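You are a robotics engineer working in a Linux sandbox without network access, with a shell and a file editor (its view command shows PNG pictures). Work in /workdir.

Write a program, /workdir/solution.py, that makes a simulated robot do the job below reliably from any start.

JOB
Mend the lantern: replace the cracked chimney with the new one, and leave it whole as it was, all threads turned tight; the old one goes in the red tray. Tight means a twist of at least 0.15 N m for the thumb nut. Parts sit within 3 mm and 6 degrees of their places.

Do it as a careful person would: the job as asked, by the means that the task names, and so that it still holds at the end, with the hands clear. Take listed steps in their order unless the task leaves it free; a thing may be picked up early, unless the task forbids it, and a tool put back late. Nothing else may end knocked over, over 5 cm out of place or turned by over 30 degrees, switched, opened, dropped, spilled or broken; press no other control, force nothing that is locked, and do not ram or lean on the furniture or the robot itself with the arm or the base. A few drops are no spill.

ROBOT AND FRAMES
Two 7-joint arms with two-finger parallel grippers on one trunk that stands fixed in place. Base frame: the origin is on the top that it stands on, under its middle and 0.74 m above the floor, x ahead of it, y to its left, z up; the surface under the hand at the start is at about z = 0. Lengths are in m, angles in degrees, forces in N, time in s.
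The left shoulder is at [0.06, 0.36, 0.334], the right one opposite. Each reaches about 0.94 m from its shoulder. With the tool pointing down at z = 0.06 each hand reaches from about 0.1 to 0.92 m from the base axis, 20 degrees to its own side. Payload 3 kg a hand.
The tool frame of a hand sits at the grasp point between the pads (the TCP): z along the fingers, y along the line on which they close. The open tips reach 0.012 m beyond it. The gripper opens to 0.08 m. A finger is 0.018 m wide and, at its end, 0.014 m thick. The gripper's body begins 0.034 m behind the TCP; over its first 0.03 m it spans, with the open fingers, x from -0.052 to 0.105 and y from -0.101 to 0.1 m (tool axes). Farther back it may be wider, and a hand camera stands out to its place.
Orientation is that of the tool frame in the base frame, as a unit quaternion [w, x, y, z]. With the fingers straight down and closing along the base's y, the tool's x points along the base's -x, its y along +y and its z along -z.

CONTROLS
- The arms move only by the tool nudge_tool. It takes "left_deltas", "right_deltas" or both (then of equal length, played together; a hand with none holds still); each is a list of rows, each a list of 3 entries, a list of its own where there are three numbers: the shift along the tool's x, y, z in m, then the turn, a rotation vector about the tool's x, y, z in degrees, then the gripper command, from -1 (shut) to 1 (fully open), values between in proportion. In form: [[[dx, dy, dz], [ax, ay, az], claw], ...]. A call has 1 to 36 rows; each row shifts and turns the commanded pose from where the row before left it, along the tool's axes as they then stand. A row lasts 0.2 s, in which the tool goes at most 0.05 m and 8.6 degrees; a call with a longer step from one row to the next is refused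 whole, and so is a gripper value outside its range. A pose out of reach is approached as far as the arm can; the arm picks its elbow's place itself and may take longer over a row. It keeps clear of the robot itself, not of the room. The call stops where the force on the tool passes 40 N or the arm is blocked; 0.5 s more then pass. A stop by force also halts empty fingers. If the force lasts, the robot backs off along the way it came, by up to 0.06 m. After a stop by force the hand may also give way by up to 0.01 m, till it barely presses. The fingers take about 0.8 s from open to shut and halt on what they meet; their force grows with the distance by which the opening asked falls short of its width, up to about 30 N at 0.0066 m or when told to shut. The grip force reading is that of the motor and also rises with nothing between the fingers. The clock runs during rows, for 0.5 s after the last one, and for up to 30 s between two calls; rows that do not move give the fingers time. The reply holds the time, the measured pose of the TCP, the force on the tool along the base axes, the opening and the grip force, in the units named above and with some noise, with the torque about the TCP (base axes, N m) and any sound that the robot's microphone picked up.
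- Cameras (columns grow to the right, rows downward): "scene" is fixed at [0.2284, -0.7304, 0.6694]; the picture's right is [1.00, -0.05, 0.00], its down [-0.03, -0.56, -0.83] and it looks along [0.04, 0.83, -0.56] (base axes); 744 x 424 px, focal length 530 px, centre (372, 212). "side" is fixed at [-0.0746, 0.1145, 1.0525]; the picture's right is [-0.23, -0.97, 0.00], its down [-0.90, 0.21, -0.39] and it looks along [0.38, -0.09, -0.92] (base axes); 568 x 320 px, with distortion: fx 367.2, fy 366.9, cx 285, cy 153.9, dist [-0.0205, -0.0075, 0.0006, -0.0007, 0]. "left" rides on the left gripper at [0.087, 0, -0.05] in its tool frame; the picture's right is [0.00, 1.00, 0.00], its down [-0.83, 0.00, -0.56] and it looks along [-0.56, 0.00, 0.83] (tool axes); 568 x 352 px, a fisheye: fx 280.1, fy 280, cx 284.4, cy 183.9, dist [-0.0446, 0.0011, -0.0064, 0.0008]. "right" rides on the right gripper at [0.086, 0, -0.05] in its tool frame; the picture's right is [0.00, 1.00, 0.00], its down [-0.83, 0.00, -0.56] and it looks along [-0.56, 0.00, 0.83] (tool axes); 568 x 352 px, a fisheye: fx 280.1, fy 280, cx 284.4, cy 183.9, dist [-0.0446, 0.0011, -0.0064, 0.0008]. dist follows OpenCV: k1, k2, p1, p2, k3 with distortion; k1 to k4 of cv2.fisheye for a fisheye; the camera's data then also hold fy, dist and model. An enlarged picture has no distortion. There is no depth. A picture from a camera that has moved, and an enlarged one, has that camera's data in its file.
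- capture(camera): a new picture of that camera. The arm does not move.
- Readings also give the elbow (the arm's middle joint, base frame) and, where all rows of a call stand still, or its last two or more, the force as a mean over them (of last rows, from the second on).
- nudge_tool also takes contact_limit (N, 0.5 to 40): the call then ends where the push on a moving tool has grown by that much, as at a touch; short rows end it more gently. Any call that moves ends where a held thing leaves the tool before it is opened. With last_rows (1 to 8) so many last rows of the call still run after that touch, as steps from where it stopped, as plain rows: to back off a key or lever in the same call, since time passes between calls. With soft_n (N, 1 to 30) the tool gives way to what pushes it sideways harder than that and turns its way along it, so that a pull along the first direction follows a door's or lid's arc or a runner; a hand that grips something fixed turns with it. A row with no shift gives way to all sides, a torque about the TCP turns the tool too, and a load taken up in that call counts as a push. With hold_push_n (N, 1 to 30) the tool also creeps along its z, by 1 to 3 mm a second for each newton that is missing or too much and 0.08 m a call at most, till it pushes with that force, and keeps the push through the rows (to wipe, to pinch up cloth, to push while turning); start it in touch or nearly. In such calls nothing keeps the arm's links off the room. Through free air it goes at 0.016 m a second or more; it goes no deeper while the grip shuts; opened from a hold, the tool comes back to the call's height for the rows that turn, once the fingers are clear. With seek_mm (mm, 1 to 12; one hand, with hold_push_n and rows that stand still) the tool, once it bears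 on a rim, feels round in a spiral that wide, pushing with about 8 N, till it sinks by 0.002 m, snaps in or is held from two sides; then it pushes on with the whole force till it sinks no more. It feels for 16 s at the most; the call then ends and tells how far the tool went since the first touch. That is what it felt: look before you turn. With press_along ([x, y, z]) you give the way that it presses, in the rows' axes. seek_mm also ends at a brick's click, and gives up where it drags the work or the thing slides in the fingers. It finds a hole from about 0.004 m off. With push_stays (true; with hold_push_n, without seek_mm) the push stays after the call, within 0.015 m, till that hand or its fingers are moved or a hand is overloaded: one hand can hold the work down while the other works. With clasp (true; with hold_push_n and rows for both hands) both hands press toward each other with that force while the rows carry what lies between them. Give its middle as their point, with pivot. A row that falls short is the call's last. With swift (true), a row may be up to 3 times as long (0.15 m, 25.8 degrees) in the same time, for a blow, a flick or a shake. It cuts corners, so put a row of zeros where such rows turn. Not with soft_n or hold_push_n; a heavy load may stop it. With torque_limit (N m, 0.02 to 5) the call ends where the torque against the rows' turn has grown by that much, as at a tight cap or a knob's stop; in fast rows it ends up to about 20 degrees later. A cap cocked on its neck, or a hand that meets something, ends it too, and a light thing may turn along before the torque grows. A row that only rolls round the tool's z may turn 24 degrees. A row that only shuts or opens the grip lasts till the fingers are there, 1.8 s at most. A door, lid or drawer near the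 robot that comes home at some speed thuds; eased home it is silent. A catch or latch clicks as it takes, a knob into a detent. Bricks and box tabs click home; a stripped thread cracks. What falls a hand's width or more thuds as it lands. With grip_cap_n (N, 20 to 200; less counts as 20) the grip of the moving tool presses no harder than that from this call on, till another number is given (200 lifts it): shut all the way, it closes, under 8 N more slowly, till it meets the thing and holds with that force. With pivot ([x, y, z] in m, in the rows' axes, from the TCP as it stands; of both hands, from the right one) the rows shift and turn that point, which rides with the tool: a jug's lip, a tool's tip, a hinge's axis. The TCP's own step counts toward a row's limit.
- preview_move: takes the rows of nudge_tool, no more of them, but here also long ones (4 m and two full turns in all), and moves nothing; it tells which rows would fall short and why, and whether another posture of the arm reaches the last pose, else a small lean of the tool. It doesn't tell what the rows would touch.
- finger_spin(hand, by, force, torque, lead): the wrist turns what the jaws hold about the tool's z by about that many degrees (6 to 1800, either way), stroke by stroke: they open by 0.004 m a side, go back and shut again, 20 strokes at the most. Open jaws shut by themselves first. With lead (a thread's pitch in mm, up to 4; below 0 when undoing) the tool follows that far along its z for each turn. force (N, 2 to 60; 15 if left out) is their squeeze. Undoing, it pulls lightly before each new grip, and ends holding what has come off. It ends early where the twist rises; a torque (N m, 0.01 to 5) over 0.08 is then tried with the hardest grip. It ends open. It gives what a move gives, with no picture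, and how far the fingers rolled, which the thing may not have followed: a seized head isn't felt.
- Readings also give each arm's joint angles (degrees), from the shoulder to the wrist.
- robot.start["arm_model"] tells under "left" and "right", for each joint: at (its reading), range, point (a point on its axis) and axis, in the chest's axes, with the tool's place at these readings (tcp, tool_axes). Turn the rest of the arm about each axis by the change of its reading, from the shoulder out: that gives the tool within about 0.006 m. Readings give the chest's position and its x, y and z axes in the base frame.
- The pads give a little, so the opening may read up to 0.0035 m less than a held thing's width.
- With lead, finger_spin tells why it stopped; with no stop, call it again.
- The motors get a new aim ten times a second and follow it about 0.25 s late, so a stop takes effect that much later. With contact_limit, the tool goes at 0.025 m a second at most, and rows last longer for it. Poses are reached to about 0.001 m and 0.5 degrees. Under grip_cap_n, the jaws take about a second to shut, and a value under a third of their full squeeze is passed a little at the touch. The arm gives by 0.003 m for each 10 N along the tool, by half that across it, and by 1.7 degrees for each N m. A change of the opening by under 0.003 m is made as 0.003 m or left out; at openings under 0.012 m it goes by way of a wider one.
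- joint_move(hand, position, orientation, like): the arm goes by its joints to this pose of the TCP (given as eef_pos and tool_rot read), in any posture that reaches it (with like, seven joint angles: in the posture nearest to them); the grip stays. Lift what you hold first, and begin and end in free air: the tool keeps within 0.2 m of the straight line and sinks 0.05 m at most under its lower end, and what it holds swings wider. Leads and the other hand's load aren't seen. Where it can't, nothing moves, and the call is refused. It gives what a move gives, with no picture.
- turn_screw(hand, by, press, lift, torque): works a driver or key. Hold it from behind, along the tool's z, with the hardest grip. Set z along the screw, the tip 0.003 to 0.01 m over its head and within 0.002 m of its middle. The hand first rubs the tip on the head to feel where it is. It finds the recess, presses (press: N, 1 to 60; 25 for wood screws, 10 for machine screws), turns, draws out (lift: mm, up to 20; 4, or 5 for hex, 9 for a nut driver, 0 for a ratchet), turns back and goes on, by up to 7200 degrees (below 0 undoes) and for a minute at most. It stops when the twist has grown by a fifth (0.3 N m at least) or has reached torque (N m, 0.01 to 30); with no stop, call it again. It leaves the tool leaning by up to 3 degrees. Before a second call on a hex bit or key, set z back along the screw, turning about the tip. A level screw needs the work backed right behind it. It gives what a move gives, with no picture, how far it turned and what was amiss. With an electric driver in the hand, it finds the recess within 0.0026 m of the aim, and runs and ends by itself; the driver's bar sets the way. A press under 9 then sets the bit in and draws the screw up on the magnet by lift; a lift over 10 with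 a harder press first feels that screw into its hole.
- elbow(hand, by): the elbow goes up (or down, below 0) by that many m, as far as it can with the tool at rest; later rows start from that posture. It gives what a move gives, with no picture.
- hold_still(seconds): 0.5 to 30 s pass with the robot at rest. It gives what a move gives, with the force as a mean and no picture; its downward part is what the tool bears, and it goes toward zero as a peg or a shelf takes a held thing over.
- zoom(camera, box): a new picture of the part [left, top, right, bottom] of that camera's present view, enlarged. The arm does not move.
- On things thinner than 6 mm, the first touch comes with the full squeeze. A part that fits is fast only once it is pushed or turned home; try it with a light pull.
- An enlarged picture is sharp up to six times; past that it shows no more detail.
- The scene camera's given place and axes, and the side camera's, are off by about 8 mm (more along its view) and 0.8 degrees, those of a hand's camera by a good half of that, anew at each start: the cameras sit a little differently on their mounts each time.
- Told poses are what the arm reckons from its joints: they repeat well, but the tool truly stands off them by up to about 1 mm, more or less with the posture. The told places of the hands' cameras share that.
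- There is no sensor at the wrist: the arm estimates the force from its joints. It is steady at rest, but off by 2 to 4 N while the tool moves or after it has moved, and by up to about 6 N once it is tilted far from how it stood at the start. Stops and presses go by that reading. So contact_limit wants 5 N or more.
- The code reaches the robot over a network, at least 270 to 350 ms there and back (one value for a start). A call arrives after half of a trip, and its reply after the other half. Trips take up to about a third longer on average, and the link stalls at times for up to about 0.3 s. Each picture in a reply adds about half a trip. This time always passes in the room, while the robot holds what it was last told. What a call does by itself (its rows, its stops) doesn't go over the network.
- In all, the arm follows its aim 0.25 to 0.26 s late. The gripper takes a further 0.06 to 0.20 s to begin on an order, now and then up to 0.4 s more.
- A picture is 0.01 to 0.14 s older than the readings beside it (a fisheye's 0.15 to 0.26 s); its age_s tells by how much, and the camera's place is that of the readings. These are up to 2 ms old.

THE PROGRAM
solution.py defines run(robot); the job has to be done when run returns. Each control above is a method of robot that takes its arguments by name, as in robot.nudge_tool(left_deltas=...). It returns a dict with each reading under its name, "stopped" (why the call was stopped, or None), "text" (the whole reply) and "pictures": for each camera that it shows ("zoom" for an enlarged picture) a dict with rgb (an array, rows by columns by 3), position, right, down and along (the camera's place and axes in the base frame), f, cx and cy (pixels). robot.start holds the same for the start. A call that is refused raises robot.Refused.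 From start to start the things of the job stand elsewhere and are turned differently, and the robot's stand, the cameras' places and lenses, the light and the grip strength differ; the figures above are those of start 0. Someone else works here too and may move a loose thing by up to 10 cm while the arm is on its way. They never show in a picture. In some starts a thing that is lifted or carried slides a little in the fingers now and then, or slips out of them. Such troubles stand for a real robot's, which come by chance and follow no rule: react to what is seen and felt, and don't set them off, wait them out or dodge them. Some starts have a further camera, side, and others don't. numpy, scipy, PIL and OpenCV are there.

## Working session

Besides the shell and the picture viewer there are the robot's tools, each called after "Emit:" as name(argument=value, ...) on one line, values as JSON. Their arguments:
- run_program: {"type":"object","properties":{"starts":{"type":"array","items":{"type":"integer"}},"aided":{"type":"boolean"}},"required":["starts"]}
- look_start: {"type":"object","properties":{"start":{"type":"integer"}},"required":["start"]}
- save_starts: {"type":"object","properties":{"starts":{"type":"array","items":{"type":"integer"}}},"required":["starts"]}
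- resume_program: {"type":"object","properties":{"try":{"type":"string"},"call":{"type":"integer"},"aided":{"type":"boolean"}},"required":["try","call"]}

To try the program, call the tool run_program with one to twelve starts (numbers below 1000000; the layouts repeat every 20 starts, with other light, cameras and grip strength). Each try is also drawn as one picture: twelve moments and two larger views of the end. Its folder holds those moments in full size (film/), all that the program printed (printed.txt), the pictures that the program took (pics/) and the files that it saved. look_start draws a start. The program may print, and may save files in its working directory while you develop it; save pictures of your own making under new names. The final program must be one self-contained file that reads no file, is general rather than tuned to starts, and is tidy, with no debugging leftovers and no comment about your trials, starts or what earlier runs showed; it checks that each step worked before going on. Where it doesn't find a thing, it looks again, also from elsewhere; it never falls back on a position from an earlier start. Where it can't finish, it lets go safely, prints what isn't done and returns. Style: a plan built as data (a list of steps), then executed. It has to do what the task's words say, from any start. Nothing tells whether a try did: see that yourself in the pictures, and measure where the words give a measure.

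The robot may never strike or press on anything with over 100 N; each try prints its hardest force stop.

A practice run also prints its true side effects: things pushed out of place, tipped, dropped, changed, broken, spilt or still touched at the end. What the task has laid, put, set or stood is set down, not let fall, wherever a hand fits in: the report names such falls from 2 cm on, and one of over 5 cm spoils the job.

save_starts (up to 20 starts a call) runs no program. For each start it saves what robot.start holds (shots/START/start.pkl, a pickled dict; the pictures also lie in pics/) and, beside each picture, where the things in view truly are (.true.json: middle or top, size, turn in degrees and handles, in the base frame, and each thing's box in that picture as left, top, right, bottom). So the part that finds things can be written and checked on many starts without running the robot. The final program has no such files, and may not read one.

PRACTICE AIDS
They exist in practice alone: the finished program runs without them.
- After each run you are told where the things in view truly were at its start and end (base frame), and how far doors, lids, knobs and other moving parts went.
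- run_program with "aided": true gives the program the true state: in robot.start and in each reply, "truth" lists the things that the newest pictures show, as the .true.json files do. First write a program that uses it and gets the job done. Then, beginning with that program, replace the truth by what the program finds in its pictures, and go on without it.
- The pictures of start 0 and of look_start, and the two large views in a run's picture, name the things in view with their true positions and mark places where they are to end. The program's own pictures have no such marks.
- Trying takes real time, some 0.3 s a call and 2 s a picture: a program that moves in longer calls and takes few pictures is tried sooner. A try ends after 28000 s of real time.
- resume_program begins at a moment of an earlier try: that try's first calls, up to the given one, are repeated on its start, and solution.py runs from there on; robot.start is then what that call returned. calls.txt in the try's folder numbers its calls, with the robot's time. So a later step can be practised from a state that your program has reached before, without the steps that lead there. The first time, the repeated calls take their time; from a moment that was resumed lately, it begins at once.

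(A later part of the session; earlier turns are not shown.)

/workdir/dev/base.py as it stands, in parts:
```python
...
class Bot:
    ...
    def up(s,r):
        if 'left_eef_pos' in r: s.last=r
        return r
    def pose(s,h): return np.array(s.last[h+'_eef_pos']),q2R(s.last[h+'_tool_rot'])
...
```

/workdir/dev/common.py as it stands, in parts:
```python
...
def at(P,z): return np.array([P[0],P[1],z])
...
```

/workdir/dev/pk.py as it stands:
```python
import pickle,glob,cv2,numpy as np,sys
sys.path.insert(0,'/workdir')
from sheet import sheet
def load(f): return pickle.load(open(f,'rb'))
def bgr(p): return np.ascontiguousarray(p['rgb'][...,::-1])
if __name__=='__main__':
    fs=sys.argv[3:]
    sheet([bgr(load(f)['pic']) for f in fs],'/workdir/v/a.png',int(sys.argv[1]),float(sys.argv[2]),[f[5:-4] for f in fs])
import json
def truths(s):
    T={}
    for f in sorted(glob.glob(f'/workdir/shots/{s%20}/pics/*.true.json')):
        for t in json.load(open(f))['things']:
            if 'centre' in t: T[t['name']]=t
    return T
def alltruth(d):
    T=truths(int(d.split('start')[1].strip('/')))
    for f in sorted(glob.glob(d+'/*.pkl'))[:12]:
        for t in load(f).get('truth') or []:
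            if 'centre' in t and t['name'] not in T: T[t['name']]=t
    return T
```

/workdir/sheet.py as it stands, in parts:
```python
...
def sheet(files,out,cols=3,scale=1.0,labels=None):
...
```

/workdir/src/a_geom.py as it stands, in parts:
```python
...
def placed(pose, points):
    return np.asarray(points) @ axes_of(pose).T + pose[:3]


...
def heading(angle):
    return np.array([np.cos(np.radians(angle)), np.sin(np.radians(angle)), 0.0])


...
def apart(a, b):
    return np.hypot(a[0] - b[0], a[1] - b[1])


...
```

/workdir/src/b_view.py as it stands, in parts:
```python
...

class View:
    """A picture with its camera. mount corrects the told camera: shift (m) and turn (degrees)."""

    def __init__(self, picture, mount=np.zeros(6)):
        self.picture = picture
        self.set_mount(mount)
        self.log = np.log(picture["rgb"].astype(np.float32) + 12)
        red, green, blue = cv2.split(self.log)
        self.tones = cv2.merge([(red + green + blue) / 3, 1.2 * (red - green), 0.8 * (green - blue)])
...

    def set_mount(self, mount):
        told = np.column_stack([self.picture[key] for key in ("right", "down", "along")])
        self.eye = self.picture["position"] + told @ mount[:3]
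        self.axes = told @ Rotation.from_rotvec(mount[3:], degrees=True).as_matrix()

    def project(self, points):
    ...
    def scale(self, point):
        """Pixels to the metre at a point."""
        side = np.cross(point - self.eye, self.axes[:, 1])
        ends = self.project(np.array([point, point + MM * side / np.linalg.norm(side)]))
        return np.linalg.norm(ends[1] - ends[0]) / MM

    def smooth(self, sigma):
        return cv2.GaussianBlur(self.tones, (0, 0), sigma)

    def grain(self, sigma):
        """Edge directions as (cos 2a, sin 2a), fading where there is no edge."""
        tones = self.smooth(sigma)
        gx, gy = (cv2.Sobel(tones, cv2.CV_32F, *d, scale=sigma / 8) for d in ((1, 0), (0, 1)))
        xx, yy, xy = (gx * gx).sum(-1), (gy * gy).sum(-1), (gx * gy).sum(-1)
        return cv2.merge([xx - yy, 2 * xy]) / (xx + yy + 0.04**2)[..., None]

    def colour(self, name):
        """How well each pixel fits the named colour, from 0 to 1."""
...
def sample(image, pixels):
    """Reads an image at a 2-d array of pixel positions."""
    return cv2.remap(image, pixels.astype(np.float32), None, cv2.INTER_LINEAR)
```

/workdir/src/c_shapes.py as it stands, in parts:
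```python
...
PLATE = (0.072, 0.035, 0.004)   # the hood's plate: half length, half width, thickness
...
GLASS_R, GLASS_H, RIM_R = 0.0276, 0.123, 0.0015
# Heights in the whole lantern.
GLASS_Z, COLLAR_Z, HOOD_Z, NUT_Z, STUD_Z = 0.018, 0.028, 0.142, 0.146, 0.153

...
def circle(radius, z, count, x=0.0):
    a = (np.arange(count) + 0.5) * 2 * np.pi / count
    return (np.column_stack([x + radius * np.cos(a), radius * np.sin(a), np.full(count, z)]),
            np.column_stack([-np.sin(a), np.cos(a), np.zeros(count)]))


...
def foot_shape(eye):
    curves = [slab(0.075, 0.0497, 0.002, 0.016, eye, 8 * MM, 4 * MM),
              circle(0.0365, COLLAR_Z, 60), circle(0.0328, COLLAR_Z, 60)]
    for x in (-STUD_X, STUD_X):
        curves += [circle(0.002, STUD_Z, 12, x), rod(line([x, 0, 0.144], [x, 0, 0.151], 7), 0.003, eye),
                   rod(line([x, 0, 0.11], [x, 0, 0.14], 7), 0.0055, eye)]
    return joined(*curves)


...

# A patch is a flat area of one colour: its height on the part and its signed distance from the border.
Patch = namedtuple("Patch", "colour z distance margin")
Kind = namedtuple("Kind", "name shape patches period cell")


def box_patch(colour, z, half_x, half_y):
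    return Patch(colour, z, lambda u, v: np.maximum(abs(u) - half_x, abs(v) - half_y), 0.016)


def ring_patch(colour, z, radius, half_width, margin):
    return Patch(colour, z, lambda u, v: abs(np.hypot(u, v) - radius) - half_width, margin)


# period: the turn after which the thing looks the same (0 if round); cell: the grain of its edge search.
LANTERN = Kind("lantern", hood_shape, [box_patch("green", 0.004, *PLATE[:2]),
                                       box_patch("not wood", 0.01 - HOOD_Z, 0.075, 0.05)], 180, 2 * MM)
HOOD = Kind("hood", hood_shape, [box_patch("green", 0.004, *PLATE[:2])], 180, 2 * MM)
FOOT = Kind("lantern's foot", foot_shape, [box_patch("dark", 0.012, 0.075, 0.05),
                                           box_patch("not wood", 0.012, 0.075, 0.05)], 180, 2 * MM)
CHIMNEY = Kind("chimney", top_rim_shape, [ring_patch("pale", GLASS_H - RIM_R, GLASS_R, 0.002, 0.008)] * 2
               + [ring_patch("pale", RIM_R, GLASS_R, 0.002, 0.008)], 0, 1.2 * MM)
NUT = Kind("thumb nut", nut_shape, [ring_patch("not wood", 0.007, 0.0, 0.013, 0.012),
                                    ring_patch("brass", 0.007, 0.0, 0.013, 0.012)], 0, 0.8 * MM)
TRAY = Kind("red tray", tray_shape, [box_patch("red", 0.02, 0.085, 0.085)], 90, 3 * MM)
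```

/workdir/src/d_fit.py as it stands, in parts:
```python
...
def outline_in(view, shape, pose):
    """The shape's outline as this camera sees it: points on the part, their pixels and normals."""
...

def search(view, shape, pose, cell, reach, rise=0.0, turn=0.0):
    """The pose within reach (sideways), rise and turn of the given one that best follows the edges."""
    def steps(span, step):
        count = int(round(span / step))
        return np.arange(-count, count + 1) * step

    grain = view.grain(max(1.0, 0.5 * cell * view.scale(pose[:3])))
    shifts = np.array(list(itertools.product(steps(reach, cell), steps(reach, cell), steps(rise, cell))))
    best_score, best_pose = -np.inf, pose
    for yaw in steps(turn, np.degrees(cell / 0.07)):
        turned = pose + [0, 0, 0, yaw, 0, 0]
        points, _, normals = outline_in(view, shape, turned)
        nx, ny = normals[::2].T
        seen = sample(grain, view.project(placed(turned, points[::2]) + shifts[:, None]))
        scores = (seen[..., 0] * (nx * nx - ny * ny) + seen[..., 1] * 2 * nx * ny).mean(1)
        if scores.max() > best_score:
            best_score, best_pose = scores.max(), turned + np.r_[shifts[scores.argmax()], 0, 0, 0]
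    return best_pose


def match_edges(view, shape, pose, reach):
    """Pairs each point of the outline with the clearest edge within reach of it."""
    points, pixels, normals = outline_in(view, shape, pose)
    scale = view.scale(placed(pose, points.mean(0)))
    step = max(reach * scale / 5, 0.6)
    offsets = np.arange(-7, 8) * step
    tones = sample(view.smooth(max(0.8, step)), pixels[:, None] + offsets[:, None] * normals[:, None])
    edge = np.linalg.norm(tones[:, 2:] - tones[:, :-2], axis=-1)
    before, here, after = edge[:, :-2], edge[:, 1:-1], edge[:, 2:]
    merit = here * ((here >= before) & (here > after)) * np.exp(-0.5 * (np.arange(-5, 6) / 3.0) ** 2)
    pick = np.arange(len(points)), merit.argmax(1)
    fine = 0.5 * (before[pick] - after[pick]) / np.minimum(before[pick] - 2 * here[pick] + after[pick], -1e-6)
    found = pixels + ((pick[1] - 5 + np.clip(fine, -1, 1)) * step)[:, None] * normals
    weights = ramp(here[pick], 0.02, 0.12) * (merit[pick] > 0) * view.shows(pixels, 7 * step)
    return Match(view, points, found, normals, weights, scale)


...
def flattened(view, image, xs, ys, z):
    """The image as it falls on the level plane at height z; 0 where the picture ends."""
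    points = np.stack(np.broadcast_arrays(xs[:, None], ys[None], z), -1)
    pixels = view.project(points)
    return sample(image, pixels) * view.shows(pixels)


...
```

View /workdir/start0/pics/000_scene.png

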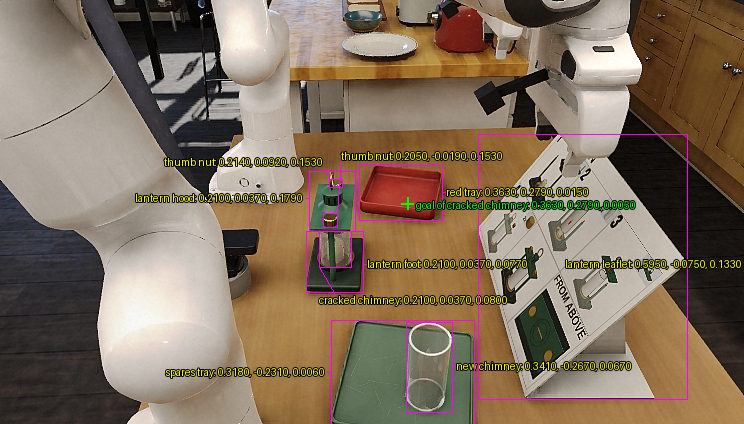

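```bash
cd /workdir && cat dev/t_cal.py dev/t_nut.py dev/t_scan.py dev/t7.py dev/t6.py sheet.py sh.py; cat shots/0/pics/*scene.true.json | python3 -m json.tool | tr -d ' \n' | cut -c1-3500; echo; ls runs; cat runs/018_start0/calls.txt | head -20
```

```text
from lib import *
mounts={}
for d in sorted(glob.glob('/workdir/runs/018_*')):
    T=alltruth(d)['lantern foot']; P0=pose_at(T['centre'],0.142,T['yaw'])
    for h in('right','left'):
        t=time.time(); ms=[];qs=[]
        for i in range(5):
            v=View(load(f'{d}/{h}_cal{i}.pkl')['pic'])
            p=search(v,hood_shape,P0,2*MM,14*MM,0,5)
            f=fit([v],hood_shape,p,[.02,.02,.01,5,1,1],[4*MM,2*MM,1*MM,0.6*MM]); ms+=f.matches; qs.append(f.quality)
        P,m=fit_mount(ms,P0,np.zeros(6)); mounts[d,h]=(P,m)
        res=[np.sqrt(np.average(np.minimum(misfits([k],P)**2,0.5e-3**2),weights=k.weights))*1000 for k in ms]
        print(d[-7:],h[0],'q',np.round(qs,2),'dP',mm(P-P0),'m',mm(m),'res',np.round(res,2),round(time.time()-t,1))
pickle.dump(mounts,open('/workdir/dev/mounts.pkl','wb'))
from lib import *
M=pickle.load(open('mounts.pkl','rb'))
# measure the radius and height of each nut edge from four views, with the centre free
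acc={k:[] for k in('face','bevel','flank','foot')}
ims=[]
for d in sorted(glob.glob('/workdir/runs/018_*')):
  for h in('right','left'):
    P,m=M[d,h]; psi=P[3]%180-(180 if h=='left' else 0); N=pose_at(P[:3]+0.056*heading(psi),0.146)
    vs=[View(load(f'{d}/{h}_{n}.pkl')['pic'],m) for n in('hov0','hov1','nut0','nut1')]
    out=[]
    for v in vs:
        p=search(v,nut_shape,N,0.6*MM,4*MM,1.2*MM)
        f=fit([v],nut_shape,p,[.01,.01,.003,0,0,0],[1*MM,0.7*MM,0.7*MM],N); out.append(f"{mm(f.pose-N)[:3]} {f.quality:.2f}")
        if v is vs[2] or v is vs[1]: ims.append(draw(v,nut_shape,f.pose,f.matches))
    print(d[-7:],h[0],' '.join(out))
sheet(ims[:6]+ims[-6:],'/workdir/v/a.png',4,0.8)
from lib import *
for d in sorted(glob.glob('/workdir/runs/018_*')):
    T=alltruth(d); vs=[View(load(f'{d}/survey_{n}.pkl')['pic']) for n in('left','right','scene')]; t=time.time(); out=[]
    for kind,z,name in((LANTERN,HOOD_Z,'lantern foot'),(CHIMNEY,.005,'new chimney'),(TRAY,0,'red tray')):
        c=scan(vs,kind,z,(0.48,0),(0.42,0.58)); out.append(' '.join(f"{apart(p,T[name]['centre'])*1000:3.0f}:{s:.2f}" for p,s in c[:2]))
    for n,kind,z,name in(('right_high',LANTERN,HOOD_Z,'lantern foot'),('chim_high',CHIMNEY,.005,'new chimney')):
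        c=scan([View(load(f'{d}/{n}.pkl')['pic'])],kind,z,T[name]['centre'],0.15); out.append(' '.join(f"{apart(p,T[name]['centre'])*1000:3.0f}:{s:.2f}" for p,s in c[:2])+f" y{wrapped(c[0][0][3]-T[name]['yaw'],180):.0f}"*(kind.period>0))
    print(d[-7:],' | '.join(out),round(time.time()-t,1))
from lib import *
x=pickle.load(open('m1.pkl','rb')); m=x[6:]
V=lambda r,n:View(load(f'/workdir/runs/{r}_start1/c{n:03d}.pkl')['pic'],m)
F=pose_at(x[:2],0,x[3]); ims=[]
def foot(D):
    def s(eye):
        c=[circle(D[0],D[2],72),circle(D[1],D[2],72),slab(D[3],D[4],0.002,0.016,eye,0.008,0.004)]
        for sx in(-0.056,0.056): c+=[circle(D[5],0.153,12,sx),circle(D[6],0.142,20,sx),rod(line([sx,0,0.145],[sx,0,0.151],6),D[7],eye)]
        return joined(*c)
    return s
vs=[V('015',23),V('016',7),V('016',9)]
D,fits=fit_dims([([v],F) for v in vs],foot,[.0365,.0328,.028,.075,.05,.002,.0055,.003],[.0005,.0005,.0003,.5,0,0],[2*MM,1*MM,.7*MM],4)
ims+=[draw(v,foot(D),f.pose,f.matches) for v,f in zip(vs,fits)]
def chim(D):
    return lambda eye: joined(rod(circle(D[0],0.123-D[1],72),D[1],eye),rod(circle(D[0],D[1],72),D[1],eye))
vs=[V('015',16),V('016',3),V('016',12)]; ps=[pose_at(x[:2],.018),pose_at([.4,.274],.005),pose_at(x[:2],.018)]
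D,fits=fit_dims([([v],p) for v,p in zip(vs,ps)],chim,[.0275,.0015],[.002,.002,.0003,0,0,0],[2*MM,1*MM,.7*MM],4)
ims+=[draw(v,chim(D),f.pose,f.matches) for v,f in zip(vs,fits)]
def hood(D):
    return lambda eye: joined(hood_shape(eye),circle(D[0],0.004,20,-.056),circle(D[0],0.004,20,.056),circle(D[1],D[2],48),near_half(circle(D[3],0.004,48),eye))
H=x[:6]; vs=[V('015',3),V('015',5),V('016',24)]
D,fits=fit_dims([([v],H) for v in vs],hood,[.004,.0192,.0345,.027],[.001,.001,.0003,.5,0,0],[3*MM,2*MM,1*MM],4)
ims+=[draw(v,hood(D),f.pose,f.matches) for v,f in zip(vs,fits)]
sheet(ims,'/workdir/v/a.png',3,1)
from lib import *
L=lambda r,n:load(f'/workdir/runs/{r}_start1/c{n:03d}.pkl')
for r in('014','015','016','017'):
    for f in sorted(glob.glob(f'/workdir/runs/{r}_start1/c0*.pkl')):
        d=load(f); s=d['state']; print(r,f[-7:-4],d['pic']['rgb'].shape[0],np.round(d['pic']['position'],3),end=' | ')
    print()
P0=pose_at([.401,.014],.142,70); ms=[]
for r,n in(('015',2),('015',3),('015',4),('015',6),('016',23),('016',24)):
    v=View(L(r,n)['pic']); p=search(v,hood_shape,P0,2*MM,14*MM,0,5)
    f=fit([v],hood_shape,p,[.02,.02,.01,5,1,1],[4*MM,2*MM,1*MM,0.6*MM]); ms+=f.matches; print(f.quality)
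P,m=fit_mount(ms,P0,np.zeros(6))
def res(x):
    for k in ms:k.view.set_mount(x[6:])
    return misfits(ms,x[:6])
x=least_squares(res,np.concatenate([k.weights for k in ms]),np.r_[P0,m],np.r_[P0,np.zeros(6)],np.array([.0003,.0003,.0003,.3,.05,.05,.006,.006,.006,.7,.7,.7]),np.array([20,5,2,1,.5,.4,.4])*MM)
print(mm(x[:6]),mm(x[6:])); pickle.dump(x,open('m1.pkl','wb'))
import sys,cv2,numpy as np
def sheet(files,out,cols=3,scale=1.0,labels=None):
    ims=[cv2.imread(f) if isinstance(f,str) else f for f in files]
    ims=[cv2.resize(i,None,fx=scale,fy=scale,interpolation=cv2.INTER_AREA if scale<1 else cv2.INTER_CUBIC) for i in ims]
    h=max(i.shape[0] for i in ims); w=max(i.shape[1] for i in ims)
    rows=(len(ims)+cols-1)//cols
    S=np.zeros((rows*h,cols*w,3),np.uint8)
    for k,i in enumerate(ims):
        r,c=divmod(k,cols); S[r*h:r*h+i.shape[0],c*w:c*w+i.shape[1]]=i
        lab=labels[k] if labels else (files[k][-28:] if isinstance(files[k],str) else str(k))
        cv2.putText(S,str(lab),(c*w+4,r*h+14),0,0.45,(0,255,255),1)
    cv2.imwrite(out,S)
if __name__=='__main__':
    sheet(sys.argv[4:],sys.argv[1],int(sys.argv[2]),float(sys.argv[3]))
import sys,glob,os
from sheet import sheet
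# usage: sh.py cols scale rundir [indices of the program's pictures...]
if os.path.exists('v/a.png'): os.remove('v/a.png')
cols,scale=int(sys.argv[1]),float(sys.argv[2]); out=[]; cur=None; used=True
for a in sys.argv[3:]:
    if 'start' in a:
        if not used: out+=cur
        cur=[f for f in sorted(glob.glob(f'runs/{a}/pics/*.png')) if '/000_' not in f]; used=False
    elif a.startswith('#'): out+=[f for f in cur if int(os.path.basename(f).split('_')[0])==int(a[1:])]; used=True
    else: out.append(cur[int(a)]); used=True
if not used: out+=cur
sheet(out,'v/a.png',cols,scale)
{"time_s":0.0,"things":[{"name":"lanternfoot","centre":[0.21,0.037,0.077],"size":[0.15,0.1,0.153],"yaw":-95.0,"tilt":0,"foot_top_z":[0.0,0.153],"box":[306,231,363,292]},{"name":"newchimney","centre":[0.341,-0.267,0.067],"size":[0.058,0.057,0.123],"yaw":-102.0,"tilt":0,"foot_top_z":[0.005,0.128],"box":[406,322,452,412]},{"name":"lanternhood","centre":[0.21,0.037,0.179],"size":[0.144,0.07,0.074],"yaw":-95.0,"tilt":0,"foot_top_z":[0.142,0.216],"box":[309,171,355,231]},{"name":"thumbnut","centre":[0.214,0.092,0.153],"size":[0.024,0.024,0.014],"yaw":-95.0,"tilt":0,"foot_top_z":[0.146,0.16],"box":[329,179,342,187]},{"name":"thumbnut","centre":[0.205,-0.019,0.153],"size":[0.024,0.024,0.014],"yaw":-95.0,"tilt":0,"foot_top_z":[0.146,0.16],"box":[323,213,337,227]},{"name":"crackedchimney","centre":[0.21,0.037,0.08],"size":[0.058,0.057,0.123],"yaw":-95.0,"tilt":0,"foot_top_z":[0.018,0.141],"box":[319,231,351,267]},{"name":"redtray","top":[0.363,0.279,0.005],"size":[0.156,0.156],"yaw":-105.0},{"name":"lanternleaflet","centre":[0.595,-0.075,0.133],"size":[0.42,0.193,0.265],"yaw":-93.0,"tilt":0,"foot_top_z":[0.0,0.265],"box":[478,134,687,399]},{"name":"redtray","centre":[0.363,0.279,0.015],"size":[0.17,0.17,0.03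],"yaw":-105.0,"tilt":0,"foot_top_z":[0.0,0.03],"box":[359,165,442,220]},{"name":"sparestray","centre":[0.318,-0.231,0.006],"size":[0.2,0.2,0.011],"yaw":-102.0,"tilt":0,"foot_top_z":[0.0,0.011],"box":[331,320,474,424]}]}

002_start9
003_start9
004_start1
004_start4
005_start4
006_start4
007_start4
008_start4
009_start4
010_start4
011_start4
012_start1
013_start1
014_start1
015_start1
016_start1
017_start1
018_start0
018_start10
018_start12
018_start13
018_start15
018_start16
018_start18
018_start2
018_start5
018_start6
018_start7
018_start8
1 1.3 s nudge_tool
2 4.8 s nudge_tool
3 6.2 s nudge_tool
4 9.6 s nudge_tool
5 10.0 s capture
6 10.5 s capture
7 11.0 s capture
8 11.5 s capture
9 15.1 s nudge_tool
10 15.4 s capture
11 19.1 s nudge_tool
12 19.4 s zoom
13 23.1 s nudge_tool
14 23.4 s zoom
15 27.0 s nudge_tool
16 27.4 s zoom
17 31.0 s nudge_tool
18 31.4 s zoom
19 33.8 s nudge_tool
20 34.1 s zoom
```

```bash
cd /workdir/dev && cat > t8.py <<'E'
from lib import *
def dbox(p,t):
    c,s,_=heading(t['yaw']); d=np.array(p[:2])-t['centre'][:2]; u,v=c*d[0]+s*d[1],c*d[1]-s*d[0]
    return np.hypot(max(abs(u)-t['size'][0]/2,0),max(abs(v)-t['size'][1]/2,0))
names=set()
for s in range(20):
    T=truths(s); names|=set(T)
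    f=lambda n:T[n]['centre'][:2] if n in T else [9,9]
    L,K,R=f('lantern foot'),f('new chimney'),f('red tray'); lf=T.get('lantern leaflet')
    print(s,'L',L,T['lantern foot']['yaw'] if 'lantern foot' in T else '','K',K,'R',R,'leaf',lf and (lf['centre'][:2],lf['yaw']),'d',lf and np.round([dbox(p,lf) for p in(L,K,R)],2),'LK',round(apart(L,K),2),'side' in load(f'/workdir/shots/{s}/start.pkl')['pictures'])
print(names)
E
python3 t8.py
```

```text
0 L [0.21, 0.037] -95.0 K [0.341, -0.267] R [0.363, 0.279] leaf ([0.595, -0.075], -93.0) d [0.29 0.15 0.2 ] LK 0.33 True
1 L [0.403, 0.014] 72.0 K [0.4, 0.274] R [0.415, -0.243] leaf None d None LK 0.26 True
2 L [0.575, -0.105] 58.0 K [0.396, 0.235] R [0.385, -0.3] leaf None d None LK 0.38 True
3 L [0.329, 0.024] -88.0 K [0.362, -0.263] R [0.31, 0.281] leaf ([0.609, -0.003], -76.0) d [0.17 0.21 0.19] LK 0.29 True
4 L [0.308, 0.038] -119.0 K [0.308, -0.207] R [9, 9] leaf ([0.529, 0.047], -82.0) d [ 0.12  0.16 12.12] LK 0.24 True
5 L [0.471, 0.141] 162.0 K [0.172, -0.012] R [0.727, 0.001] leaf ([0.383, -0.244], -166.0) d [0.26 0.18 0.19] LK 0.34 True
6 L [0.499, 0.107] 156.0 K [0.212, 0.004] R [0.716, 0.038] leaf ([0.491, -0.239], 174.0) d [0.25 0.15 0.2 ] LK 0.3 True
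7 L [0.181, 0.045] -89.0 K [0.326, -0.31] R [0.323, 0.298] leaf ([0.591, -0.017], -86.0) d [0.31 0.2  0.19] LK 0.38 True
8 L [0.246, 0.053] -105.0 K [0.342, -0.269] R [0.343, 0.265] leaf ([0.599, -0.026], -96.0) d [0.26 0.15 0.2 ] LK 0.34 True
9 L [0.274, 0.017] -82.0 K [0.343, -0.227] R [0.349, 0.271] leaf ([0.582, 0.096], -95.0) d [0.2  0.17 0.15] LK 0.25 True
10 L [0.285, 0.014] -114.0 K [0.347, -0.29] R [0.309, 0.248] leaf ([0.586, 0.022], -85.0) d [0.2  0.19 0.16] LK 0.31 True
11 L [0.251, -0.019] -43.0 K [0.355, -0.307] R [9, 9] leaf ([0.607, -0.017], -87.0) d [ 0.26  0.18 12.1 ] LK 0.31 True
12 L [0.505, -0.111] 71.0 K [0.411, 0.19] R [0.378, -0.378] leaf None d None LK 0.32 True
13 L [0.456, 0.123] 156.0 K [0.171, -0.008] R [0.73, -0.022] leaf ([0.373, -0.242], -169.0) d [0.25 0.17 0.19] LK 0.31 True
14 L [0.459, 0.113] 146.0 K [0.195, -0.018] R [9, 9] leaf ([0.38, -0.245], 177.0) d [ 0.27  0.12 12.43] LK 0.29 True
15 L [0.507, -0.029] 56.0 K [0.406, 0.222] R [0.423, -0.334] leaf None d None LK 0.27 True
16 L [0.209, 0.04] -76.0 K [0.35, -0.26] R [0.329, 0.277] leaf ([0.595, -0.07], -86.0) d [0.28 0.16 0.21] LK 0.33 True
17 L [0.579, 0.01] 114.0 K [0.419, 0.319] R [0.432, -0.233] leaf None d None LK 0.35 True
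18 L [0.442, -0.095] 89.0 K [0.416, 0.23] R [0.341, -0.318] leaf None d None LK 0.33 True
19 L [0.512, -0.117] 119.0 K [0.412, 0.122] R [0.436, -0.351] leaf None d None LK 0.26 True
{'cracked chimney', 'spares tray', 'red tray', 'thumb nut', 'lantern hood', 'blender plug', 'new chimney', 'lantern leaflet', 'lantern foot'}
```

```bash
cd /workdir/dev && cat > t9.py <<'E'
from lib import *
ims=[]
xs=np.arange(0,0.9,0.005); ys=np.arange(-0.7,0.7,0.005)
for d in sorted(glob.glob('/workdir/runs/018_*')):
    s=int(d.split('start')[1]); st=load(f'/workdir/shots/{s}/start.pkl')
    vs=[View(load(f)['pic']) for f in glob.glob(d+'/survey_*.pkl')]+[View(p) for p in st['pictures'].values()]
    W=[v.colour('wood') for v in vs]
    lay=lambda z:np.max([flattened(v,w,xs,ys,z) for v,w in zip(vs,W)],0)
    im=(np.dstack([lay(0),lay(0.08),lay(0.18)])*255).astype(np.uint8)[::-1,::-1].copy()
    cv2.putText(im,str(s),(5,170),0,0.6,(0,0,255),2); ims.append(im)
sheet(ims,'/workdir/v/a.png',4,1.2,['']*12)
E
python3 t9.py
```

```text
(no output)
```

View /workdir/v/a.png

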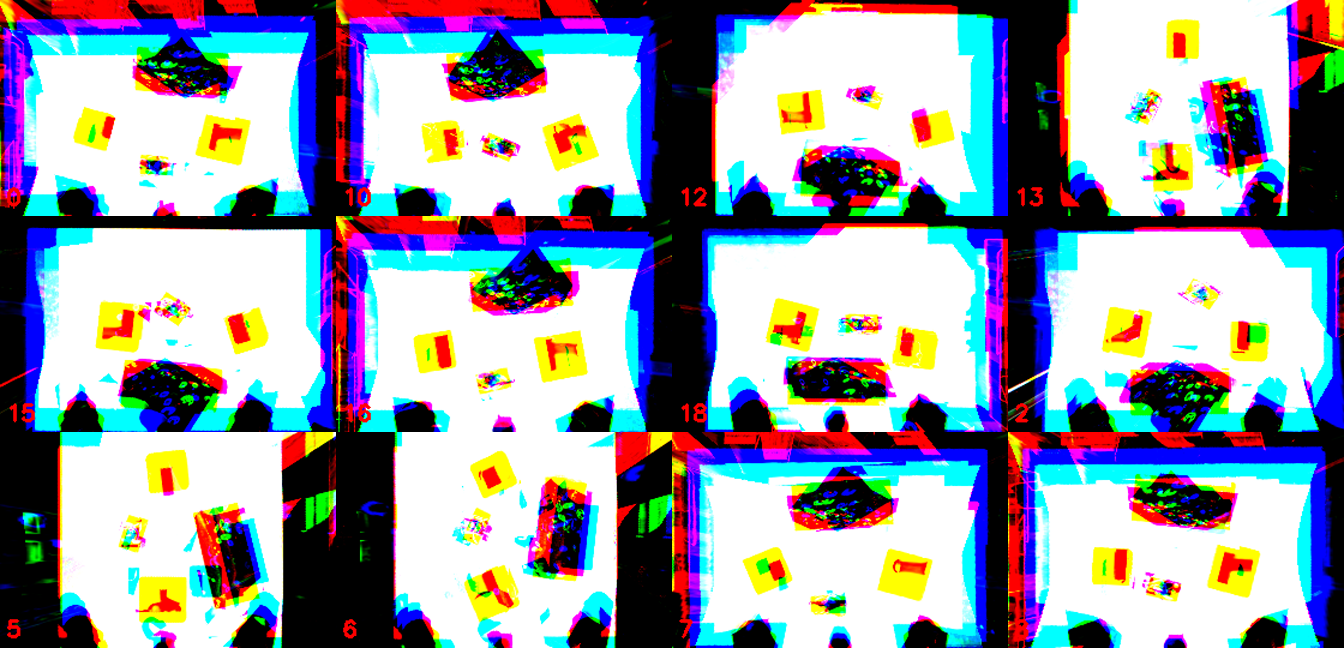

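```bash
cd /workdir && python3 - <<'E'
import re
p='src/b_view.py'; s=open(p).read()
old=s[s.index('class View:'):s.index('    def set_mount')]
new='''class Camera:
    """A camera as it was told. mount corrects it: a shift (m) and a turn (degrees) in its own axes."""

    def __init__(self, picture, mount=np.zeros(6)):
        self.picture = picture
        self.size = np.array(picture["rgb"].shape[1::-1])
        self.set_mount(mount)

'''
s=s.replace(old,new)
s=s.replace('''    def smooth(self, sigma):''','''
class View(Camera):
    """A camera with its picture."""

    def __init__(self, picture, mount=np.zeros(6)):
        super().__init__(picture, mount)
        self.log = np.log(picture["rgb"].astype(np.float32) + 12)
        red, green, blue = cv2.split(self.log)
        self.tones = cv2.merge([(red + green + blue) / 3, 1.2 * (red - green), 0.8 * (green - blue)])

    def smooth(self, sigma):''')
open(p,'w').write(s)

p='src/c_shapes.py'; s=open(p).read()
s=s.replace('0.018, 0.028, 0.142','0.018, 0.0288, 0.142').replace('circle(0.0365, COLLAR_Z, 60), circle(0.0328, COLLAR_Z, 60)','circle(0.0361, COLLAR_Z, 60), circle(0.0321, COLLAR_Z, 60)').replace('0.0055, eye','0.0054, eye')
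s=s[:s.index('# A patch is a flat area')]+'''# A patch is a flat area of one colour: its height on the part and its signed distance from the border.
Patch = namedtuple("Patch", "colour z distance margin")
# How a part is held: the TCP's height on it, the opening beforehand, the opening on it, the squeeze (N),
# and the outline that shows where it hangs.
Grip = namedtuple("Grip", "z opening width squeeze shape")
# period: the turn after which it looks the same (0 if round); cell: the grain of its edge search;
# standoff: the TCP's height over its underside for a close look; radius: the room it takes up.
Kind = namedtuple("Kind", "shape patches period cell standoff radius grip", defaults=[None])


def box_patch(colour, z, half_x, half_y):
    return Patch(colour, z, lambda u, v: np.maximum(abs(u) - half_x, abs(v) - half_y), 0.016)


def ring_patch(colour, z, radius, half_width, margin):
    return Patch(colour, z, lambda u, v: abs(np.hypot(u, v) - radius) - half_width, margin)


LANTERN = Kind(hood_shape, [box_patch("green", PLATE[2], *PLATE[:2]), box_patch("not wood", 0.01 - HOOD_Z, 0.075, 0.05)],
               period=180, cell=2 * MM, standoff=0.148, radius=0.08)
FOOT = Kind(foot_shape, [box_patch("dark", 0.012, 0.075, 0.05), box_patch("not wood", 0.012, 0.075, 0.05)],
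            period=180, cell=2 * MM, standoff=0.28, radius=0.08)
HOOD = Kind(hood_shape, [box_patch("green", PLATE[2], *PLATE[:2])],
            period=180, cell=2 * MM, standoff=0.148, radius=0.08, grip=Grip(0.065, 0.024, 0.0038, 200, hood_shape))
CHIMNEY = Kind(top_rim_shape, [ring_patch("pale", z, GLASS_R, 0.002, 0.008) for z in (GLASS_H - RIM_R,) * 2 + (RIM_R,)],
               period=0, cell=1.2 * MM, standoff=0.19, radius=0.03, grip=Grip(0.109, 0.08, 0.0573, 23, bottom_rim_shape))
NUT = Kind(nut_shape, [ring_patch(colour, 0.007, 0.0, 0.013, 0.012) for colour in ("not wood", "brass")],
           period=0, cell=0.7 * MM, standoff=0.06, radius=0.012, grip=Grip(0.015, 0.032, 0.0227, 200, nut_shape))
TRAY = Kind(tray_shape, [box_patch("red", 0.02, 0.085, 0.085)], period=90, cell=3 * MM, standoff=0.27, radius=0.03)
'''
open(p,'w').write(s)

p='src/d_fit.py'; s=open(p).read()
old=s[s.index('def search('):s.index('def match_edges')]
new='''def search(views, shape, pose, cell, reach, rise=0.0, turn=0.0):
    """The pose within reach (sideways), rise and turn of the given one that best follows the edges."""
    def steps(span, step):
        count = int(round(span / step))
        return np.arange(-count, count + 1) * step

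    def agreement(view, grain, turned):
        points, _, normals = outline_in(view, shape, turned)
        nx, ny = normals[::2].T
        seen = sample(grain, view.project(placed(turned, points[::2]) + shifts[:, None]))
        return (seen[..., 0] * (nx * nx - ny * ny) + seen[..., 1] * 2 * nx * ny).mean(1)

    grains = [view.grain(max(1.0, 0.5 * cell * view.scale(pose[:3]))) for view in views]
    shifts = np.array(list(itertools.product(steps(reach, cell), steps(reach, cell), steps(rise, cell))))
    turns = [pose + [0, 0, 0, yaw, 0, 0] for yaw in steps(turn, np.degrees(cell / 0.07))]
    scores = np.array([sum(agreement(*pair, turned) for pair in zip(views, grains)) for turned in turns])
    best_turn, best_shift = np.unravel_index(scores.argmax(), scores.shape)
    return turns[best_turn] + np.r_[shifts[best_shift], 0, 0, 0]


'''
s=s.replace(old,new)
open(p,'w').write(s)
E
cat > src/e_table.py <<'E'


# ---------------------------------------------------------------- room on the table

class Table:
    """A map of the table. Wherever some camera sees wood, nothing stands in its line of sight."""

    CELL = 0.01
    XS, YS = np.arange(-0.1, 1.0, CELL), np.arange(-0.8, 0.8, CELL)

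    def __init__(self, views):
        woods = [view.colour("wood") for view in views]

        def clear(z):
            seen = np.max([flattened(view, wood, self.XS, self.YS, z) for view, wood in zip(views, woods)], 0)
            return ndimage.binary_opening(seen > 0.5, iterations=2)

        def distance_from(cells):
            return ndimage.distance_transform_edt(~cells) * self.CELL

        bare = clear(0.0)
        solid = ~bare & ~clear(0.08)
        self.from_edge = distance_from(~bare)
        self.from_tall = distance_from(solid | (~clear(0.18) & (distance_from(solid) < 0.06)))
        self.cells = np.stack(np.meshgrid(self.XS, self.YS, indexing="ij"), -1)

    def room(self, points, others):
        """How far each point is from anything tall: the map's, and the others (place, radius)."""
        points = np.asarray(points)[..., :2]
        index = np.moveaxis(points - self.cells[0, 0], -1, 0) / self.CELL
        gaps = [np.linalg.norm(points - place[:2], axis=-1) - radius for place, radius in others]
        return np.min([ndimage.map_coordinates(self.from_tall, index, order=1), *gaps], 0)

    def hand_room(self, xy, yaw, others):
        """How far the gripper's ends and its camera are from anything tall."""
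        return self.room([at(xy, 0) + 0.1 * heading(yaw + turn) for turn in (90, 180, 270)], others).min()

    def free_spot(self, shoulder, radius, others, near):
        """A bare spot with room for a thing, the hand and the wrist, and how much it has to spare."""
        back = shoulder[:2] - self.cells
        reach = np.linalg.norm(back, axis=-1) + 1e-6
        slack = np.min([self.from_edge - radius - 0.05,
                        self.room(self.cells, others) - 0.14,
                        *(self.room(self.cells + back * (length / reach)[..., None], others) - 0.08
                          for length in (0.1, 0.17)),
                        reach - 0.32, 0.7 - reach, self.cells[..., 0] - 0.2,
                        self.cells[..., 1] * np.sign(shoulder[1]) + 0.15], 0)
        merit = np.minimum(slack, 0.02) - 0.02 * np.linalg.norm(self.cells - near[:2], axis=-1)
        best = np.unravel_index(merit.argmax(), merit.shape)
        return self.cells[best], slack[best]
E
cd dev && cat > t9.py <<'E'
from lib import *
ims=[]
for d in sorted(glob.glob('/workdir/runs/018_*')):
    s=int(d.split('start')[1]); st=load(f'/workdir/shots/{s}/start.pkl'); T=alltruth(d)
    for side in(1,0):
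        vs=[View(load(f)['pic']) for f in glob.glob(d+'/survey_*.pkl') if side or 'side' not in f]+[View(p) for n,p in st['pictures'].items() if side or n!='side']
        t=Table(vs)
        oth=[(np.array(T[n]['centre']),r) for n,r in(('lantern foot',.08),('new chimney',.03),('red tray',.03))]; L=oth[0][0]
        im=(np.dstack([t.from_edge>0,t.from_tall>0,t.room(t.cells,oth)>0])*200).astype(np.uint8); im=cv2.resize(im,None,fx=2,fy=2,interpolation=0)
        out=[]
        def mark(p,r,c): cv2.circle(im,(int((p[1]+.8)*200),int((p[0]+.1)*200)),int(r*200),c,2)
        nuts=[]
        for sg in(1,-1):
            p,sl=t.free_spot(np.array([.06,.36*sg,.334]),.012,oth+nuts,L); nuts.append((p,-0.03)); mark(p,.012,(0,0,255) if sg>0 else (255,0,0)); out.append(round(sl,3))
        for sg in(1,-1):
            p,sl=t.free_spot(np.array([.06,.36*sg,.334]),.08,oth+nuts,L); mark(p,.08,(0,0,255) if sg>0 else (255,0,0)); out.append(round(sl,3))
        print(s,side,np.array(out),end='   ')
    print(); ims.append(im[::-1,::-1].copy())
sheet(ims,'/workdir/v/a.png',4,1.1,['']*12)
E
python3 t9.py
```

```text
0 1 [ 0.021  0.01   0.02  -0.006]   0 0 [ 0.02   0.01   0.015 -0.026]   
10 1 [ 0.023  0.02  -0.002  0.001]   10 0 [ 0.023  0.02  -0.002  0.003]   
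12 1 [0.02  0.023 0.004 0.02 ]   12 0 [0.02  0.023 0.004 0.02 ]   
13 1 [ 0.021 -0.01   0.005 -0.032]   13 0 [ 0.021 -0.01   0.005 -0.032]   
15 1 [0.02  0.02  0.004 0.008]   15 0 [ 0.002  0.008 -0.01   0.01 ]   
16 1 [ 0.021  0.02   0.022 -0.013]   16 0 [ 0.02   0.006  0.012 -0.03 ]   
18 1 [ 0.018  0.021 -0.007  0.02 ]   18 0 [ 0.016  0.021 -0.007  0.02 ]   
2 1 [0.02  0.01  0.01  0.001]   2 0 [-0.001  0.01  -0.012  0.001]   
5 1 [ 0.02  -0.015 -0.007 -0.036]   5 0 [ 0.02  -0.015 -0.007 -0.036]   
6 1 [ 0.023 -0.046 -0.006 -0.055]   6 0 [ 0.023 -0.063 -0.006 -0.062]   
7 1 [ 0.02   0.02  -0.001 -0.008]   7 0 [ 0.02  -0.001 -0.003  0.   ]   
8 1 [0.02  0.021 0.021 0.004]   8 0 [ 0.02   0.     0.007 -0.032]   
```

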